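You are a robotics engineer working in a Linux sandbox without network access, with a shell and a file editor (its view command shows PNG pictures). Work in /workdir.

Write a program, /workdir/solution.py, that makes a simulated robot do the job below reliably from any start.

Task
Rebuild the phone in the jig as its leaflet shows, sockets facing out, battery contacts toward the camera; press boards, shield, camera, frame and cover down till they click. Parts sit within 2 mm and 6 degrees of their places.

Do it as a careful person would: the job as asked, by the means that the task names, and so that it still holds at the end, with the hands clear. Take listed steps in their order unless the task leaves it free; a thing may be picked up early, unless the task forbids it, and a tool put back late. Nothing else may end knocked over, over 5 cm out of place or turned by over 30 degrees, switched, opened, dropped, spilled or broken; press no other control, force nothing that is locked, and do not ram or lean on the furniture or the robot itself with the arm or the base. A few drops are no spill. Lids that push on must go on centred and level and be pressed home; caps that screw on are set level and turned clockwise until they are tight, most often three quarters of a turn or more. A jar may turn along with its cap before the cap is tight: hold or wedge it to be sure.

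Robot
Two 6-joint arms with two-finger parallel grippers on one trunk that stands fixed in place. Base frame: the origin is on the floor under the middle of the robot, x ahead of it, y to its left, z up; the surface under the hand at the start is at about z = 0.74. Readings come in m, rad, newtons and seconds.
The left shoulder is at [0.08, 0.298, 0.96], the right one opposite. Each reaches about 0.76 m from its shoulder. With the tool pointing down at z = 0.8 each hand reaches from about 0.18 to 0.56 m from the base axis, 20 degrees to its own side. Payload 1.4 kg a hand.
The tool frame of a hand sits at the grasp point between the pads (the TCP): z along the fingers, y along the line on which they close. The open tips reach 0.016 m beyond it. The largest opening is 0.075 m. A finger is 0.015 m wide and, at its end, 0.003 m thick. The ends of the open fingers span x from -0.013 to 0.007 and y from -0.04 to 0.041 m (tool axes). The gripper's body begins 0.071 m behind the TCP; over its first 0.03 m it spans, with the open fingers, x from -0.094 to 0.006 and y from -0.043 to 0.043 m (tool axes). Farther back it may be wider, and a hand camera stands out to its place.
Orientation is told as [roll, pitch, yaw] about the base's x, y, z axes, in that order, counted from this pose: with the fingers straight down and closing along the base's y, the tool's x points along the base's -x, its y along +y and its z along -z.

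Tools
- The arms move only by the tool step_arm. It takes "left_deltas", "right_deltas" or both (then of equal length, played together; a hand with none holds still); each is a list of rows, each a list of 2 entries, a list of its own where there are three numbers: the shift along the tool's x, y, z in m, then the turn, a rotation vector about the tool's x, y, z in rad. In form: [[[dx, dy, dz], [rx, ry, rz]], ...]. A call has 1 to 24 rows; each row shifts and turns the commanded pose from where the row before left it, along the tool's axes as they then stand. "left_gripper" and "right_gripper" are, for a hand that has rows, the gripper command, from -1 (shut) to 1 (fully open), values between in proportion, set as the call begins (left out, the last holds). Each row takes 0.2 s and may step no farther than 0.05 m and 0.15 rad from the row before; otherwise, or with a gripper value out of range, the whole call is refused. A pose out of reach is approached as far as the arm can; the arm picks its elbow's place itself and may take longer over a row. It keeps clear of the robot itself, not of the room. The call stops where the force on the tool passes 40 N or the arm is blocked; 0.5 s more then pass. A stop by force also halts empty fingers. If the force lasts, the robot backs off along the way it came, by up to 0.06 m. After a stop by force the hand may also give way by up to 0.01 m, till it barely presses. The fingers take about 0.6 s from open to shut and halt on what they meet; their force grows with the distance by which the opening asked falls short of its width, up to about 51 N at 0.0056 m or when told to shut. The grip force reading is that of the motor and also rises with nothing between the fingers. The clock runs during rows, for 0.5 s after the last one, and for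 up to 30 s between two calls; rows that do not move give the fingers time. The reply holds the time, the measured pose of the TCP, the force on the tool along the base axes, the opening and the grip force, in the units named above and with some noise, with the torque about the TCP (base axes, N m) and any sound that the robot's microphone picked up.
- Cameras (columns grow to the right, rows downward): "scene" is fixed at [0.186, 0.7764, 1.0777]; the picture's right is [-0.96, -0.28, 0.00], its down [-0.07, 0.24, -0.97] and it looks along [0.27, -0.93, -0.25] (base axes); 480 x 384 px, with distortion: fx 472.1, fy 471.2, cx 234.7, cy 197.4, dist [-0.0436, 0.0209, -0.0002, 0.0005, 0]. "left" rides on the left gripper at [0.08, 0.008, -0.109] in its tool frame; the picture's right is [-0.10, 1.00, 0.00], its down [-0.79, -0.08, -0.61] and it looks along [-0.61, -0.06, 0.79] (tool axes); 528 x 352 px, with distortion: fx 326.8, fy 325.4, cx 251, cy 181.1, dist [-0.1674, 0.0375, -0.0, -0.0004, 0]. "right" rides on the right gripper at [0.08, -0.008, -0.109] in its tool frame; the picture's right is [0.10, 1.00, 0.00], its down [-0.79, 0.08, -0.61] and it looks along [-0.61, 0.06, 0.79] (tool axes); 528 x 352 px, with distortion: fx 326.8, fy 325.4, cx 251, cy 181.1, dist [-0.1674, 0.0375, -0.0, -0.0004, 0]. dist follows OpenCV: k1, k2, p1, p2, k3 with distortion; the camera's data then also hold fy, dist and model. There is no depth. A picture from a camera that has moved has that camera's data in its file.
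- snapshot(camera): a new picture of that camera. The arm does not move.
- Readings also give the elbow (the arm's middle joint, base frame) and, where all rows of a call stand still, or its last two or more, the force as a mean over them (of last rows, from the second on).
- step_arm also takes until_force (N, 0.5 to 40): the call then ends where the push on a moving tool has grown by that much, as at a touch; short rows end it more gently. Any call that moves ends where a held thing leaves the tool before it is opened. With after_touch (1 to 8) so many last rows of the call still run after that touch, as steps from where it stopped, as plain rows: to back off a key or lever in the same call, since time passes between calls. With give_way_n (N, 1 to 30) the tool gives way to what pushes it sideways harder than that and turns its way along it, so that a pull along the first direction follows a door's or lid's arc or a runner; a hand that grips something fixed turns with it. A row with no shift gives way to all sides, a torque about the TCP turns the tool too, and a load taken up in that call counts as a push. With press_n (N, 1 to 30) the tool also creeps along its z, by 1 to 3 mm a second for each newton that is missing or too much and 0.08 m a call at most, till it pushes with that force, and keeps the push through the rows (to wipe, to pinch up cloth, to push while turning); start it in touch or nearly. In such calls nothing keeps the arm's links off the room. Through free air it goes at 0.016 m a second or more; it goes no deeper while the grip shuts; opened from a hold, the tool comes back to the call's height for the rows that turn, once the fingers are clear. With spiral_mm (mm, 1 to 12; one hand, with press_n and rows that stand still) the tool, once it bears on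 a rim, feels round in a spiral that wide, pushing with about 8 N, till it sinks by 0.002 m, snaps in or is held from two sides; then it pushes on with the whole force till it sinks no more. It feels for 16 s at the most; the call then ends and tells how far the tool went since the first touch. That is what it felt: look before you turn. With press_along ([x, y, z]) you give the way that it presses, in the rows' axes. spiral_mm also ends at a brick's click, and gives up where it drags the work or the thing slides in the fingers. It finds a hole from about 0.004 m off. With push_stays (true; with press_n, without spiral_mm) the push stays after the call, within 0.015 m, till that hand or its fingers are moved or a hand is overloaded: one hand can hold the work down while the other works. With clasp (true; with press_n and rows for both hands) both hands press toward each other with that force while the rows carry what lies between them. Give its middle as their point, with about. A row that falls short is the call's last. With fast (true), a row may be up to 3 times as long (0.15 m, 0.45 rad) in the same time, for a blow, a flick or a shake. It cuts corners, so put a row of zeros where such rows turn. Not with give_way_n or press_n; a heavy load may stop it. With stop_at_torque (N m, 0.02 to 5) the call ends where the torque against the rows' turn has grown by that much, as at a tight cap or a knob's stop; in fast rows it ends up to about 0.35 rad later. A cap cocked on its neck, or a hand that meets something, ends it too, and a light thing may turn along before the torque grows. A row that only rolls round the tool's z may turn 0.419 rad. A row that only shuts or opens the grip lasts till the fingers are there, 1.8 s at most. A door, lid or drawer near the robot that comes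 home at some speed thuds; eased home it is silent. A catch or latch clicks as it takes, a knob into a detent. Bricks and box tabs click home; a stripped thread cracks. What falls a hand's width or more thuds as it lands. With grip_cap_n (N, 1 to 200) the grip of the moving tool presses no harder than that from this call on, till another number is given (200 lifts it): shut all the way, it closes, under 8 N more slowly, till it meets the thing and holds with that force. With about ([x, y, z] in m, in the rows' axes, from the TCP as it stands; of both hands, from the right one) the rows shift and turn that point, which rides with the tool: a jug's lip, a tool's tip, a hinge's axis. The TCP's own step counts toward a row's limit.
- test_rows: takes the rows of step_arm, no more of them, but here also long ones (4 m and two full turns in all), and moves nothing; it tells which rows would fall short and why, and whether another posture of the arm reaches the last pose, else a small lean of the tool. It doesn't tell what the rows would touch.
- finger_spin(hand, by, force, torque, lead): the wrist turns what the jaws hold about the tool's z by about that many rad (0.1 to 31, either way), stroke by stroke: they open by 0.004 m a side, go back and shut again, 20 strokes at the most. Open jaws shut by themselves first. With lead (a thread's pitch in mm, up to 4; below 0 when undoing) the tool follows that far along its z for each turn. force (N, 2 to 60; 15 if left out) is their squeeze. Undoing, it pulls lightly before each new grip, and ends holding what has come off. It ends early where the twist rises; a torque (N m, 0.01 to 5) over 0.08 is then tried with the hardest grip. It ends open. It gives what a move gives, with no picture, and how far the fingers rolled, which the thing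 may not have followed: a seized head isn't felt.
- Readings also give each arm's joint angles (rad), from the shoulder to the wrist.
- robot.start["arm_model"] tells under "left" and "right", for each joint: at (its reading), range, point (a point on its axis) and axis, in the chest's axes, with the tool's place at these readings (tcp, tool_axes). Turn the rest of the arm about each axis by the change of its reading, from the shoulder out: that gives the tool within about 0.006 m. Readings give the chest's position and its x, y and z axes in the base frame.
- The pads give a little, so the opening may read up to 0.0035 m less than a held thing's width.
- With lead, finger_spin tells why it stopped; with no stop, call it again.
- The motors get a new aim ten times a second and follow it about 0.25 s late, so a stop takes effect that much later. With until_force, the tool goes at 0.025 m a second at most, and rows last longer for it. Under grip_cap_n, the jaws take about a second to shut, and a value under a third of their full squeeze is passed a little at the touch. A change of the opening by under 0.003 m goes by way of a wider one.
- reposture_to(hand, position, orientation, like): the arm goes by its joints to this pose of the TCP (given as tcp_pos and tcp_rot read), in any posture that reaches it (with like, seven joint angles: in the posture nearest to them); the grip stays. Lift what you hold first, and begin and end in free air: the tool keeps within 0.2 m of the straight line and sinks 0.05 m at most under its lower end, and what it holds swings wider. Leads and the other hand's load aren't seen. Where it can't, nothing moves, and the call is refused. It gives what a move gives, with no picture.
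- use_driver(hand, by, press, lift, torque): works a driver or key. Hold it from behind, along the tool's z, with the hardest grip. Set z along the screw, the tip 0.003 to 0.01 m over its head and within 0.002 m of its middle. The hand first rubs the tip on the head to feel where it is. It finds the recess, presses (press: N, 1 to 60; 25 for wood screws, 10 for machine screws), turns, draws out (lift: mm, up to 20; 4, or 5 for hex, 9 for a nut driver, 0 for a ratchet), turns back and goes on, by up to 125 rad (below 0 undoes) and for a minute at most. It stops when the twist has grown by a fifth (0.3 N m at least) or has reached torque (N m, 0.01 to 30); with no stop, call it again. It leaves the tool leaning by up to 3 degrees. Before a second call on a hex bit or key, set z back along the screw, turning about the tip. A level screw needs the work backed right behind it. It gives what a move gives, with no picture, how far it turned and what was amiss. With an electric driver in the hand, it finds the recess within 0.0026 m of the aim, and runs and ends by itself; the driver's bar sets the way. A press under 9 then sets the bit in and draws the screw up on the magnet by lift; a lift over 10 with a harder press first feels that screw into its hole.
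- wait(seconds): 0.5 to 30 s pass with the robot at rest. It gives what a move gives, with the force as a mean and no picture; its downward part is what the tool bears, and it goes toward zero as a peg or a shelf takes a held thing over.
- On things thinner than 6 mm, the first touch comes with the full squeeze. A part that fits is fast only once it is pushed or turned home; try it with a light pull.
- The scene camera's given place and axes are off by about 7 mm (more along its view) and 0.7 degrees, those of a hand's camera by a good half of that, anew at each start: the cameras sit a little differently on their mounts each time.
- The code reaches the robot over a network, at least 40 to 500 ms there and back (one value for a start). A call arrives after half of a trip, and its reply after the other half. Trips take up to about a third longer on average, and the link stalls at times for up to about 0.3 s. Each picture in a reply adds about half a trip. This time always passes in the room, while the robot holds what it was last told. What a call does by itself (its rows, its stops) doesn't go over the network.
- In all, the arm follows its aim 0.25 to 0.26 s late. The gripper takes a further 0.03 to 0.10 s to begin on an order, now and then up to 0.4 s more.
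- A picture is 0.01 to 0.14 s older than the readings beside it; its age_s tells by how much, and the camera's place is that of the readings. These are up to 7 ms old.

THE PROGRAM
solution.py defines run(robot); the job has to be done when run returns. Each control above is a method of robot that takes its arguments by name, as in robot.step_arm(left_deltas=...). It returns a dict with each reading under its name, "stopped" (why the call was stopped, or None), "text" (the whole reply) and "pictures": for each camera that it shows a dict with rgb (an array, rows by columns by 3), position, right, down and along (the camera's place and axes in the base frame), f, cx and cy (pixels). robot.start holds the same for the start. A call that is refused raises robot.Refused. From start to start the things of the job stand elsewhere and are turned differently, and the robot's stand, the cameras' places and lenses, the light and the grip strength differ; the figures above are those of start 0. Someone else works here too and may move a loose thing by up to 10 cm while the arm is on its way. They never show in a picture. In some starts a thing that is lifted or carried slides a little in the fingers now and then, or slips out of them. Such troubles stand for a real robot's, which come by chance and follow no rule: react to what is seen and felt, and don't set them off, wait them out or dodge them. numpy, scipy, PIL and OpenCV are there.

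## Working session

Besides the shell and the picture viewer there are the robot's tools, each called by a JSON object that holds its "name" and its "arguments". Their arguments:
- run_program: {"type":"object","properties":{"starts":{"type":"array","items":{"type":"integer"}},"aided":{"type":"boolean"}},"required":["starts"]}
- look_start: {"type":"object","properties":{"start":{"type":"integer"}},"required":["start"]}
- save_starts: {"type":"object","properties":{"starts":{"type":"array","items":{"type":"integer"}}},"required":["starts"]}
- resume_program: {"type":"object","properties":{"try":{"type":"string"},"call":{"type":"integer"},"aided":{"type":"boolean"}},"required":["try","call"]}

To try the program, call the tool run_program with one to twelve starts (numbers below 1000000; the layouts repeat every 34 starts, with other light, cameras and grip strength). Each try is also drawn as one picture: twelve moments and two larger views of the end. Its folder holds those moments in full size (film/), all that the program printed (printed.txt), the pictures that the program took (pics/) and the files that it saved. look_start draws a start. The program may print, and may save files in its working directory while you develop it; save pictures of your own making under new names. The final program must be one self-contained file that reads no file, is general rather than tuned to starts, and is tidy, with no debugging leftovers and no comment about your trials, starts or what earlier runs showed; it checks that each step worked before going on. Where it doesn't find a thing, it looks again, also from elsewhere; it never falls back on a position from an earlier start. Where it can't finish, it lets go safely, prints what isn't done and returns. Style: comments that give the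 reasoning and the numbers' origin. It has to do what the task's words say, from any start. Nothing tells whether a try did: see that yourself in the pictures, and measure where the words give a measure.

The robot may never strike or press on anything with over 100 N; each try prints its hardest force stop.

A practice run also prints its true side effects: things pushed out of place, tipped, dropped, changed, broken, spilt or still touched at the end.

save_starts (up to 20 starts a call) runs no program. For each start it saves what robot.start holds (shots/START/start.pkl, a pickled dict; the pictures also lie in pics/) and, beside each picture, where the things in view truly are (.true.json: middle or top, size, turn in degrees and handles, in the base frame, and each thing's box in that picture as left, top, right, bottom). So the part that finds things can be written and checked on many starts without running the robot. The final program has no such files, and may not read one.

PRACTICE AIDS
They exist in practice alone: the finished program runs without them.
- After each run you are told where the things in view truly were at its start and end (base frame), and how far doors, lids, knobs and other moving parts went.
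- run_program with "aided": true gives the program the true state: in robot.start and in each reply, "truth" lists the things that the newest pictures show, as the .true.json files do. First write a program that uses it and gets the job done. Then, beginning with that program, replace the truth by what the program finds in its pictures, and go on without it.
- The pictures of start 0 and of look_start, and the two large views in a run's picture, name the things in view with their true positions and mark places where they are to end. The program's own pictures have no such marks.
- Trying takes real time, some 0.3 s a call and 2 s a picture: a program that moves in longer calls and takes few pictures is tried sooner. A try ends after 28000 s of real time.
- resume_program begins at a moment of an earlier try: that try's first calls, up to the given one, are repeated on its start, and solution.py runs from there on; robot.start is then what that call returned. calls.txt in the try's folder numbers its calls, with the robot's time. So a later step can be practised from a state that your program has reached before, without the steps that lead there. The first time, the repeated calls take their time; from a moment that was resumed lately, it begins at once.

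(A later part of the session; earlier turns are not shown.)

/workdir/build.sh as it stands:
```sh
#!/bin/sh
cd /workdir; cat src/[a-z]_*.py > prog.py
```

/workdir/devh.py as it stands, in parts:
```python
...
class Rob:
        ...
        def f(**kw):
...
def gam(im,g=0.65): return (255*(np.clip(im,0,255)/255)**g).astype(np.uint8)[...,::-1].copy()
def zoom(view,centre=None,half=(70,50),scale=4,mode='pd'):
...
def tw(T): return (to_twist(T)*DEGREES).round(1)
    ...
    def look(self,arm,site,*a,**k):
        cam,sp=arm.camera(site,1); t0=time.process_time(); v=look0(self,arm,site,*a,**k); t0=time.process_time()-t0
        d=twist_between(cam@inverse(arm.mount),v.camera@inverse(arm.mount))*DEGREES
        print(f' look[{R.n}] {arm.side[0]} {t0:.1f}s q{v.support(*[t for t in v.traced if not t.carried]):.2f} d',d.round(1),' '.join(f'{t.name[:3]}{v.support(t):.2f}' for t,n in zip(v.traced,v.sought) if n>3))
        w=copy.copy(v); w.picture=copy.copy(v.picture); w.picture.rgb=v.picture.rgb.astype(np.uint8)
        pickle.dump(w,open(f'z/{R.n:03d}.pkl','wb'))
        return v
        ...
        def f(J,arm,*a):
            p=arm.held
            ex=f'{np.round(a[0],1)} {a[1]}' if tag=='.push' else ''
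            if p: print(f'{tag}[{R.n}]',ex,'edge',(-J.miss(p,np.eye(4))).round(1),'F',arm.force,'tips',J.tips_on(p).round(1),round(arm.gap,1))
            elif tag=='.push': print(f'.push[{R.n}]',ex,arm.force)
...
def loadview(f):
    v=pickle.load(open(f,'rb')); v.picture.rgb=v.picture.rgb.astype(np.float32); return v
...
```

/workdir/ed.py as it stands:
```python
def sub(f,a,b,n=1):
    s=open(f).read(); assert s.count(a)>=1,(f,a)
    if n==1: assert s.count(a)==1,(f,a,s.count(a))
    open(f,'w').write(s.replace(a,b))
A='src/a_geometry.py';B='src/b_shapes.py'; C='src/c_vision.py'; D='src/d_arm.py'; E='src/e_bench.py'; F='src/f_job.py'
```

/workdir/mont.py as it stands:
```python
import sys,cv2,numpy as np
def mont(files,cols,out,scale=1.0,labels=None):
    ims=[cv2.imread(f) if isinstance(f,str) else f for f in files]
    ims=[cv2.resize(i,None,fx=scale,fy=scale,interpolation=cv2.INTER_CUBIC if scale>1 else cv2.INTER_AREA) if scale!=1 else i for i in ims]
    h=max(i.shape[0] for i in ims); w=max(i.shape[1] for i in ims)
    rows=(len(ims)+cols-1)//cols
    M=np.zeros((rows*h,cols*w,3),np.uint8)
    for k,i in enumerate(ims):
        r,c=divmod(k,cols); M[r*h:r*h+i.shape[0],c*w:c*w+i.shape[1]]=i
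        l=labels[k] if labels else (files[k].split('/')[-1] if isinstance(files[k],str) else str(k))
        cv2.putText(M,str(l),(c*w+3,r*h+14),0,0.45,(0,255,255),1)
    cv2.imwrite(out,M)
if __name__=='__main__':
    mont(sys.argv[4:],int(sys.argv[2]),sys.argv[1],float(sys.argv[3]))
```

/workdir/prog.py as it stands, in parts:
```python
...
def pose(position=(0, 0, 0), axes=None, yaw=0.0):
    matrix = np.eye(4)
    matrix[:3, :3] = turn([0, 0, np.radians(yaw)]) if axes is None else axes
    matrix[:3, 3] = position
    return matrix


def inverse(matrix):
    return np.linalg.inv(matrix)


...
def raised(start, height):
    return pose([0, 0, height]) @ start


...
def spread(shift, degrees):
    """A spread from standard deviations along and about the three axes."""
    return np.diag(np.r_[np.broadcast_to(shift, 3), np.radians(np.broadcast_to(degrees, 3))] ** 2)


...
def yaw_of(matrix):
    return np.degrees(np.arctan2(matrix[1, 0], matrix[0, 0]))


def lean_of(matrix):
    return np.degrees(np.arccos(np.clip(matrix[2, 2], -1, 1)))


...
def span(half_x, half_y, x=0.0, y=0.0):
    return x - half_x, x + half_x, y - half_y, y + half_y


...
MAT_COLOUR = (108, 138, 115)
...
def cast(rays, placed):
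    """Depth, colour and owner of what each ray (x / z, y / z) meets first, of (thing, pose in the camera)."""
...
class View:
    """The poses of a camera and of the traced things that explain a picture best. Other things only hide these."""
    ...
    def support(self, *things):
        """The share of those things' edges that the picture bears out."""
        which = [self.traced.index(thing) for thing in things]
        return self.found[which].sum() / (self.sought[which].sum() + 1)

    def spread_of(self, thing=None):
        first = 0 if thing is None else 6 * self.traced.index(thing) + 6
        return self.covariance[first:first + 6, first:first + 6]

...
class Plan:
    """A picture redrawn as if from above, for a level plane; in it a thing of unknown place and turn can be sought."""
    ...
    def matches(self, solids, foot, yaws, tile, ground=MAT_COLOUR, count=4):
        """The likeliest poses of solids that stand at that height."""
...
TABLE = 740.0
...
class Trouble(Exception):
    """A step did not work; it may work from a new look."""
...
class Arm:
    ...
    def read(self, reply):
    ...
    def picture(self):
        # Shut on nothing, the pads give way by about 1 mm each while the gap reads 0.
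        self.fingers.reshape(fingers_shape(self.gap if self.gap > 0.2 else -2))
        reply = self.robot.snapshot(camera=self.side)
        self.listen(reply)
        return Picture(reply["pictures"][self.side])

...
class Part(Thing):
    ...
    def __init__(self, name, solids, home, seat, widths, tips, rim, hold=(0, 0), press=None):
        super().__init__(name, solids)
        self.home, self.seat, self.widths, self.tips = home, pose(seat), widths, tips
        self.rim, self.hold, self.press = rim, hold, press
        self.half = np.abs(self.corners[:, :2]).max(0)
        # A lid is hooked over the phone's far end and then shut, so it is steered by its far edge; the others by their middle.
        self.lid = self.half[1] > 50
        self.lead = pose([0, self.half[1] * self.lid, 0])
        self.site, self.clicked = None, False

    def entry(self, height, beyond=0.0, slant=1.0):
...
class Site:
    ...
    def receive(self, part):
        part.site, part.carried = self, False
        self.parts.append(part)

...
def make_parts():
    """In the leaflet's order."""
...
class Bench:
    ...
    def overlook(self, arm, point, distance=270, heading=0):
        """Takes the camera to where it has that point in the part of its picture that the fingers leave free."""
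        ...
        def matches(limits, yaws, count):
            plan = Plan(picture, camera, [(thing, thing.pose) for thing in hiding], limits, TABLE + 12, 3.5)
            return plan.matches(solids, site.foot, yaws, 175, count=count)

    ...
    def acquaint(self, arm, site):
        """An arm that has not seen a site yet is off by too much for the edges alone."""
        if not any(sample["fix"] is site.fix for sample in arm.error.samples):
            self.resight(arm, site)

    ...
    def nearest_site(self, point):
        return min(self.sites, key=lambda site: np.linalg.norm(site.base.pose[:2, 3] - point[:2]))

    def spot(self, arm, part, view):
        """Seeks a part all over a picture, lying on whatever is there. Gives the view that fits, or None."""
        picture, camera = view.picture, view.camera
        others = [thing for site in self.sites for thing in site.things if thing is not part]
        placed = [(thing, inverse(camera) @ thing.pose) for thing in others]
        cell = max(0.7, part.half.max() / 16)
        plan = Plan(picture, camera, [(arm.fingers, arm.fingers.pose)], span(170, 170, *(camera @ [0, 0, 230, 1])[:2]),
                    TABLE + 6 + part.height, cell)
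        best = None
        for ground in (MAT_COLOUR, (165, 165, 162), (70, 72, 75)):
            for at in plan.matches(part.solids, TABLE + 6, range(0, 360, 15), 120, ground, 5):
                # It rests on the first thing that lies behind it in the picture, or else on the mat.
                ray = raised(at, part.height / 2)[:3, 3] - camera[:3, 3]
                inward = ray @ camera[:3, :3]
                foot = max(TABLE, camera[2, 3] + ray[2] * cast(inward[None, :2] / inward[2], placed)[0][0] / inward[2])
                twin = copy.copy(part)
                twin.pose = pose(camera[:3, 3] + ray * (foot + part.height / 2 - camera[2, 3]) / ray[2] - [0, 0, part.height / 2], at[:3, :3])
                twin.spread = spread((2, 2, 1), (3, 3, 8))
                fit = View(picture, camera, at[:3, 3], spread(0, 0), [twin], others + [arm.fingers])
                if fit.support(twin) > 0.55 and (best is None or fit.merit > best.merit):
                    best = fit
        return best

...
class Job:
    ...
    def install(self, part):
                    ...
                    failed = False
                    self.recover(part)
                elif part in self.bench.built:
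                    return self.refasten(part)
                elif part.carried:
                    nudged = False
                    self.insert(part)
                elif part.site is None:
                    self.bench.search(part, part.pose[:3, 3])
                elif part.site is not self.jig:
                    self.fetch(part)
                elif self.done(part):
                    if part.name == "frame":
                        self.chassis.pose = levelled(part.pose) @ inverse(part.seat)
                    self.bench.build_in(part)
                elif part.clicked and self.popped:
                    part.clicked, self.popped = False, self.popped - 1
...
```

View /workdir/runs/040_start36/film.png

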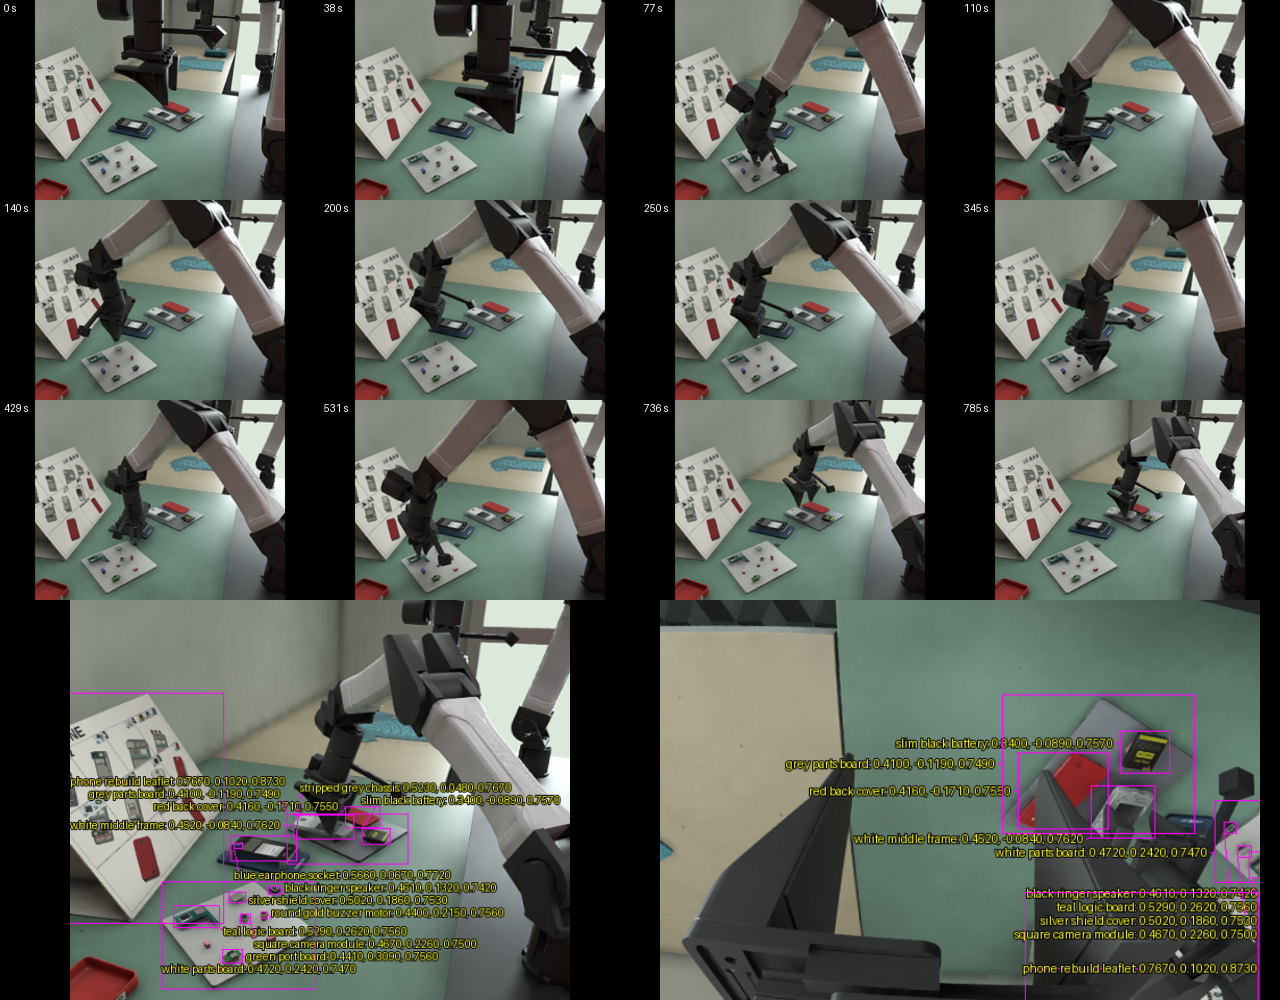

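```bash
cd /workdir; cat > u21.py <<'EOF'
from devh import *
from mont import mont
ims=[]
for k in (346,348,52,236):
    v=loadview(f'runs/040_start36/z/{k:03d}.pkl'); ims.append(gam(cv2.resize(v.picture.rgb,None,fx=1.8,fy=1.8,interpolation=cv2.INTER_CUBIC),0.8)[::-1,::-1].copy())
mont(ims,2,'v/m.png',1,['346','348','52','236'])
EOF
python3 u21.py; ls runs/040_start36 | tr '\n' ' '
```

```text
calls.txt ck_121.pkl ck_234.pkl ck_294.pkl ck_344.pkl ck_385.pkl ck_439.pkl ck_50.pkl ck_505.pkl film film.png pics printed.txt solution.py z 
```

View /workdir/v/m.png

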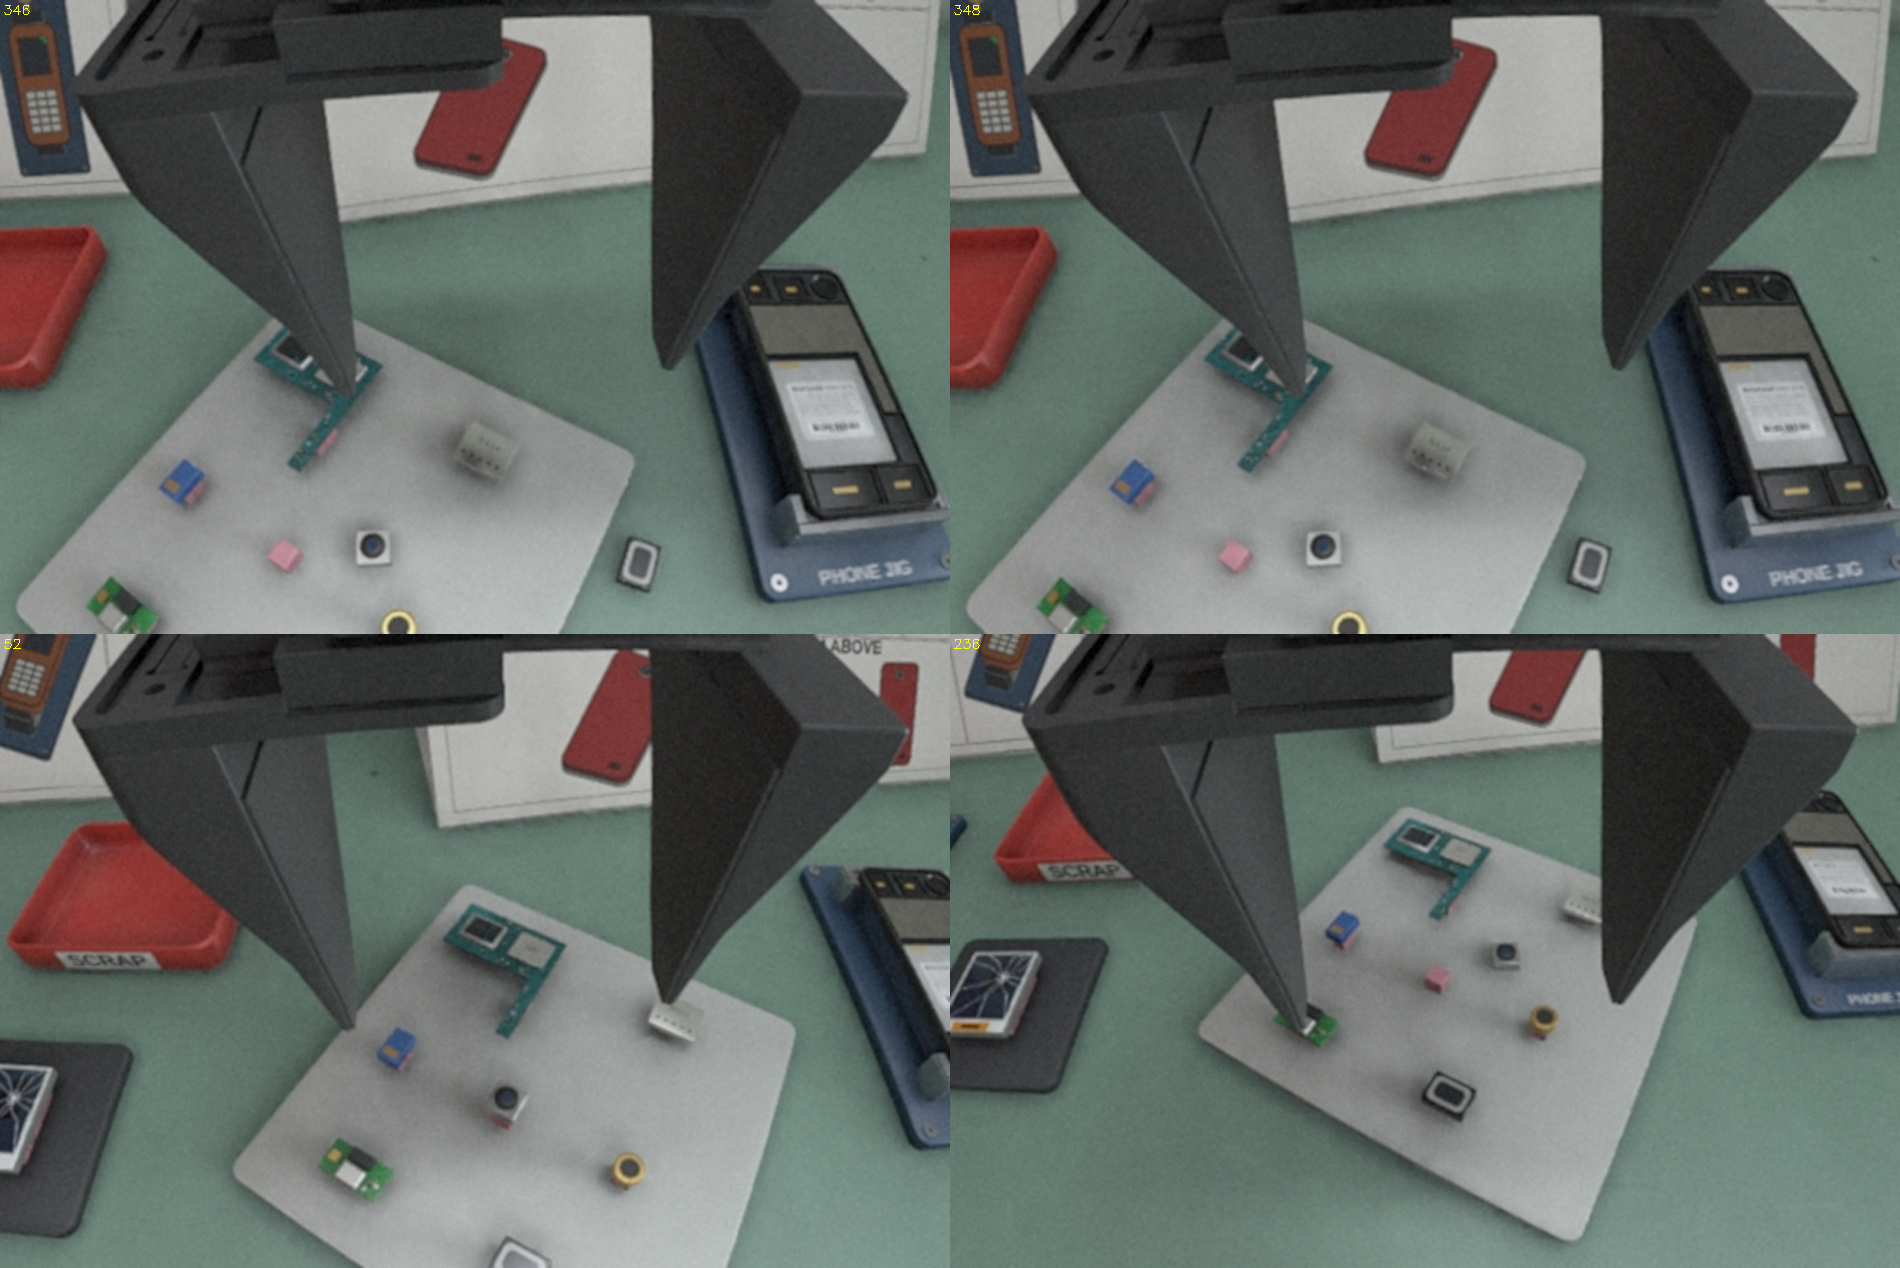

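```bash
cd /workdir; cat > e1.py <<'EOF'
from ed import *
s=open(E).read()
i=s.index('    def spot(self'); 
s=s[:i]+'''    def spot(self, arm, part, view, target):
        """Seeks a part round a point, lying on whatever is there. Gives the view that fits, or None."""
        picture, camera, last = view.picture, view.camera, part.pose
        others = [thing for site in self.sites for thing in site.things if thing is not part]
        placed = [(thing, inverse(camera) @ thing.pose) for thing in others]
        plan = Plan(picture, camera, [(arm.fingers, arm.fingers.pose)], span(105, 105, *target[:2]),
                    TABLE + 6 + part.height, max(0.7, part.half.max() / 16))
        # Metal may look darker than it is, which comes to the same as a brighter ground.
        grounds = MAT_COLOUR, (165, 165, 162), (250, 250, 245), (70, 72, 75)
        guesses = [at for ground in grounds for at in plan.matches(part.solids, TABLE + 6, range(0, 360, 15), 105, ground, 5)]
        guesses += [board.base.pose @ part.home for board in self.boards if part in board.layout]
        fits = []
        for at in guesses:
            # It rests on the first thing that lies behind it in the picture, or else on the mat.
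            ray = raised(at, part.height / 2)[:3, 3] - camera[:3, 3]
            inward = ray @ camera[:3, :3]
            foot = max(TABLE, camera[2, 3] + ray[2] * cast(inward[None, :2] / inward[2], placed)[0][0] / inward[2])
            middle = camera[:3, 3] + ray * (foot + part.height / 2 - camera[2, 3]) / ray[2]
            # Of the turns that look alike, the one nearest to its last is the likeliest.
            yaw = yaw_of(at) + part.alike * np.round((yaw_of(last) - yaw_of(at)) / part.alike)
            twin = copy.copy(part)
            twin.pose, twin.spread = pose(middle - [0, 0, part.height / 2], yaw=yaw), spread((2, 2, 1.5), (4, 4, 8))
            fit = View(picture, camera, middle, spread(0, 0), [twin], others + [arm.fingers])
            if fit.support(twin) > 0.5 and fit.merit > 6 and all(np.linalg.norm(middle - wrong) > 8 for wrong in part.mistaken):
                fits.append(fit)
        return max(fits, key=lambda fit: fit.merit - np.linalg.norm(fit.poses[0][:2, 3] - last[:2, 3]) / 20, default=None)

    def search(self, part):
        """Looks for a part round the place where it was last, from ever farther around."""
        around = [(0, 0, 0), (0, 0, 30), (0, 0, -30), (-80, 0, 0), (0, 100, 0), (0, -100, 0), (80, 0, 0),
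                  (-90, 130, 0), (-90, -130, 0), (70, 170, 0), (70, -170, 0), (-180, 0, 0), (0, 0, 15)]
        for x, y, heading in around:
            target = np.r_[part.pose[:2, 3] + [x, y], TABLE + 6]
            site = self.nearest_site(target)
            for arm in sorted(self.arms, key=lambda arm: np.linalg.norm(arm.linkage.points[0] - target)):
                self.acquaint(arm, site)
                if self.overlook(arm, target, 190 + part.half.max(), heading):
                    fit = self.spot(arm, part, self.look(arm, site), target)
                    if fit is not None:
                        part.pose, part.spread = fit.poses[0], fit.spread_of(fit.traced[0]) + self.AT_REST
                        return self.nearest_site(part.pose[:3, 3]).receive(part)
                    break
        raise Trouble(f"the {part.name} is not to be found")
'''
open(E,'w').write(s)
sub(E,'''        self.site, self.clicked = None, False
''','''        self.alike = {"buzzer": 1, "camera": 90, "shield": 180, "speaker": 180}.get(name, 360)     # degrees after which it looks the same
        self.site, self.clicked = None, False
        self.mistaken = []      # places where something else was taken for it
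''')
sub(F,'self.bench.search(part, part.pose[:3, 3])','self.bench.search(part)')
EOF
python3 e1.py; ./build.sh; cat > u22.py <<'EOF'
from devh import *
import sys
class X: pass
def load(ck):
    n,start,J=pickle.load(open(ck,'rb'))
    fresh={p.name:p for p in make_parts()}
    for p in J.bench.parts: p.alike=fresh[p.name].alike; p.mistaken=[]
    return J
for ck,k,names in [(344,346,'shield,earphone socket,logic board'),(344,348,'shield'),(50,52,'camera,shield,buzzer,port board'),(121,123,'camera'),(234,236,'speaker,buzzer'),(294,296,'speaker'),(385,387,'earphone socket'),(439,442,'battery'),(505,508,'frame')]:
  for name in names.split(','):
    J=load(f'runs/040_start36/ck_{ck}.pkl'); b=J.bench
    v=loadview(f'runs/040_start36/z/{k:03d}.pkl')
    arm=X(); arm.fingers=[t for t in v.traced if t.name=='fingers'][0]
    p=[p for p in b.parts if p.name==name][0]
    b.boards[0].layout=b.boards[1].layout={}
    t0=time.process_time(); f=b.spot(arm,p,v,p.pose[:3,3]+[20,-20,0])
    print(k,name,'%.1fs'%(time.process_time()-t0),'last',p.pose[:3,3].round(),round(yaw_of(p.pose)),f and (f.poses[0][:3,3].round(1),round(yaw_of(f.poses[0])),round(lean_of(f.poses[0])),'%.1f %.2f'%(f.merit,f.support(f.traced[0]))))
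EOF
python3 u22.py
```

```text
346 shield 3.5s last [501. 184. 792.] -126 None
346 earphone socket 2.8s last [497. 290. 754.] -124 (array([497. , 290.3, 753.3]), -124, 3, '16.3 0.70')
346 logic board 3.6s last [535. 251. 754.] -124 None
348 shield 2.9s last [501. 184. 792.] -126 None
52 camera 3.4s last [470. 254. 799.] -126 (array([471.6, 250.2, 753.2]), -90, 3, '9.7 0.52')
52 shield 3.5s last [503. 177. 752.] -124 None
52 buzzer 3.2s last [443. 211. 754.] -124 None
52 port board 3.9s last [451. 304. 754.] -124 (array([450.9, 304.1, 753.6]), -124, 1, '19.8 0.53')
123 camera 2.8s last [524. 129. 807.] -96 (array([528.9, 148.2, 739.7]), -85, 1, '15.1 0.70')
236 speaker 3.2s last [413. 256. 796.] -125 (array([414.6, 251.3, 752.9]), -124, 1, '31.7 0.84')
236 buzzer 3.4s last [443. 211. 754.] -124 (array([443. , 210.6, 753.1]), -125, 1, '10.8 0.67')
296 speaker 3.7s last [470.  92. 804.] -94 (array([464.4, 128.7, 740.6]), -176, 0, '29.2 0.89')
387 earphone socket 3.4s last [560.  59. 818.] -94 (array([560.2,  57.5, 767.7]), -97, 4, '11.4 0.68')
442 battery 4.1s last [320. -80. 793.] -27 (array([337.2, -91.1, 753. ]), -23, 0, '78.2 0.91')
508 frame 4.6s last [432. -86. 795.] -117 (array([453.6, -84.8, 751.2]), -114, 3, '130.0 0.73')
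```

```bash
cd /workdir; cat > u23.py <<'EOF'
from devh import *
import sys
from mont import mont
class X: pass
def load(ck):
    n,start,J=pickle.load(open(ck,'rb'))
    fresh={p.name:p for p in make_parts()}
    for p in J.bench.parts: p.alike=fresh[p.name].alike; p.mistaken=[]
    return J
ims=[]
V0=S.View
for ck,k,name in [(344,346,'shield'),(344,348,'shield'),(50,52,'shield'),(50,52,'camera'),(50,52,'buzzer'),(344,346,'logic board')]:
    J=load(f'runs/040_start36/ck_{ck}.pkl'); b=J.bench
    v=loadview(f'runs/040_start36/z/{k:03d}.pkl')
    arm=X(); arm.fingers=[t for t in v.traced if t.name=='fingers'][0]
    p=[p for p in b.parts if p.name==name][0]
    home=b.boards[0].base.pose@p.home
    log=[]
    class V(V0):
        def __init__(s,*a,**k): V0.__init__(s,*a,**k); log.append(s)
    S.View=V
    f=b.spot(arm,p,v,p.pose[:3,3]+[20,-20,0])
    print(k,name)
    for i,w in enumerate(log):
        d=tw(inverse(home)@w.first_poses[0])
        if np.hypot(*d[:2])<12: print('  ',i,d,'->',tw(inverse(home)@w.poses[0]),'%.1f %.2f n%.0f'%(w.merit,w.support(w.traced[0]),w.sought[0]))
    print('   other best',sorted([(round(w.merit,1),round(w.support(w.traced[0]),2)) for w in log if np.hypot(*tw(inverse(home)@w.first_poses[0])[:2])>=12])[-3:])
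    ims.append(zoom(log[-1],name[:3],(30,22),6,'pdr'))
mont(ims,1,'v/m.png',1,['']*9)
EOF
python3 u23.py
```

```text
346 shield
   5 [ -8.   -3.6  -6.4   0.    0.  -25.7] -> [ -9.5  -3.3  -6.1  -0.1  -0.3 -20.7] -2.3 0.23 n29
   7 [-9.3 -2.8 -6.4  0.   0.   4.3] -> [-8.7 -1.9 -6.4 -1.1 -0.7  9.2] -2.4 0.23 n32
   8 [ -7.8  -2.6  -6.4   0.    0.  -55.7] -> [ -9.   -1.9  -6.    0.2   0.5 -57.2] -1.3 0.26 n30
   9 [-7.8 -2.6 -6.4  0.   0.  34.3] -> [-6.4 -2.4 -6.6 -0.4  0.5 33.2] -3.2 0.18 n27
   10 [ -6.2  -4.9  -6.4   0.    0.  -10.7] -> [ -7.8  -4.3  -6.1  -0.   -0.5 -10.3] -1.7 0.24 n28
   11 [ -6.8  -5.3  -6.4   0.    0.  -10.7] -> [ -7.8  -4.3  -6.1  -0.1  -0.5 -10.2] -2.0 0.23 n28
   12 [-5.2 -5.1 -6.4  0.   0.  19.3] -> [-6.1 -3.2 -5.8  0.2 -0.4 24.6] -4.0 0.19 n30
   13 [-5.8 -5.5 -6.4  0.   0.  19.3] -> [-6.2 -3.2 -5.8  0.  -0.5 26.6] -3.3 0.22 n31
   14 [ -6.2  -4.9  -6.4   0.    0.  -40.7] -> [ -7.5  -2.8  -5.7   0.1   0.1 -37.5] -3.1 0.21 n26
   20 [ 0.3 -0.6  1.5  0.   0.   0. ] -> [-0.7 -2.1  1.1 -1.  -1.   0.2] 1.1 0.33 n41
   other best [(np.float64(-6.6), np.float64(0.04)), (np.float64(-3.7), np.float64(0.19)), (np.float64(-1.8), np.float64(0.17))]
348 shield
   5 [ -8.   -3.6  -6.4   0.    0.  -25.7] -> [ -9.2  -4.2  -6.4   0.4  -0.2 -23. ] -3.0 0.21 n33
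   7 [-9.7 -2.3 -6.4  0.   0.   4.3] -> [-9.4 -1.  -6.2 -1.1  0.2  3.7] -0.9 0.27 n34
   8 [-7.4 -3.2 -6.4  0.   0.  34.3] -> [-7.9 -1.6 -6.1 -0.6 -0.3 31.6] -3.0 0.20 n28
   9 [ -8.8  -2.4  -6.4   0.    0.  -55.7] -> [ -9.8  -1.8  -6.1   0.1  -0.6 -58.5] -3.3 0.20 n31
   10 [ -7.2  -4.8  -6.4   0.    0.  -10.7] -> [-6.3 -0.8 -5.6 -1.4 -0.6 -4.8] -2.7 0.29 n34
   11 [ -6.4  -5.9  -6.4   0.    0.  -10.7] -> [-7.5 -4.5 -6.  -0.2  0.1 -9.4] -3.5 0.19 n28
   12 [-5.8 -5.5 -6.4  0.   0.  19.3] -> [-7.7 -3.1 -5.7 -0.4 -0.2 21.1] -3.4 0.23 n31
   13 [ -5.2  -5.1  -6.4   0.    0.  -40.7] -> [ -4.6  -4.6  -6.3   0.1   0.3 -38.9] -2.2 0.21 n26
   14 [-5.8 -5.5 -6.4  0.   0.  19.3] -> [-7.7 -3.1 -5.7 -0.4 -0.2 21.1] -3.4 0.23 n31
   20 [ 0.3 -0.6  1.5  0.   0.   0. ] -> [-0.3 -2.7  1.2  1.  -0.8  4.4] 0.3 0.32 n40
   other best [(np.float64(-7.6), np.float64(0.03)), (np.float64(-7.3), np.float64(0.05)), (np.float64(-4.2), np.float64(0.18))]
52 shield
   20 [-0.1 -1.1  1.5  0.   0.   0. ] -> [-0.5 -1.3  1.4  1.7  1.6  1.5] 7.5 0.55 n28
   other best [(np.float64(1.0), np.float64(0.59)), (np.float64(2.1), np.float64(0.67)), (np.float64(2.7), np.float64(0.39))]
52 camera
   4 [-2.   1.9 -0.5  0.   0.  34.3] -> [-1.1  1.6 -0.8 -2.9  0.4 34.5] 9.7 0.52 n43
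   9 [-2.5  1.6 -0.5  0.   0.  34.3] -> [-1.1  1.6 -0.7 -2.9  0.8 34.2] 9.6 0.52 n43
   20 [-0.1  0.2 -0.5  0.   0.   0. ] -> [-1.   1.4 -0.2 -2.7 -0.4 -0.6] 10.7 0.52 n48
   other best [(np.float64(7.9), np.float64(0.5)), (np.float64(7.9), np.float64(0.5)), (np.float64(7.9), np.float64(0.5))]
52 buzzer
   15 [ 0.   0.5 -0.4  0.   0.   0.3] -> [-0.2  0.  -0.7 -2.5 -0.6  0.3] 5.4 0.46 n32
   16 [ 0.   0.5 -0.4  0.   0.   0.3] -> [-0.2  0.  -0.7 -2.5 -0.6  0.3] 5.4 0.46 n32
   17 [ 0.   0.5 -0.4  0.   0.   0.3] -> [-0.2  0.  -0.7 -2.5 -0.6  0.3] 5.4 0.46 n32
   18 [ 0.   0.5 -0.4  0.   0.   0.3] -> [-0.2  0.  -0.7 -2.5 -0.6  0.3] 5.4 0.46 n32
   19 [ 0.   0.5 -0.4  0.   0.   0.3] -> [-0.2  0.  -0.7 -2.5 -0.6  0.3] 5.4 0.46 n32
   20 [ 0.   0.2 -0.4  0.   0.   0. ] -> [-0.2  0.  -0.7 -2.6 -0.6  0. ] 5.6 0.47 n32
   other best [(np.float64(3.0), np.float64(0.47)), (np.float64(3.0), np.float64(0.47)), (np.float64(3.0), np.float64(0.47))]
346 logic board
   0 [-4.  -0.8 -8.5  0.   0.   4.3] -> [-4.5  1.9 -7.9 -0.3  3.4  0.1] 2.8 0.35 n78
   5 [-4.  -0.8 -8.5  0.   0.   4.3] -> [-4.5  1.9 -7.9 -0.3  3.4  0.1] 2.8 0.35 n78
   10 [-3.  -2.2 -8.5  0.   0.   4.3] -> [-4.3  1.8 -7.5 -0.6  3.3  0.2] 1.5 0.34 n107
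   20 [-5.2  2.9 -8.5  0.   0.   0. ] -> [-5.5  2.6 -8.5 -1.3  1.7  0.5] 6.8 0.45 n43
   other best [(np.float64(-11.6), np.float64(0.18)), (np.float64(-11.6), np.float64(0.18)), (np.float64(-5.3), np.float64(0.23))]
```

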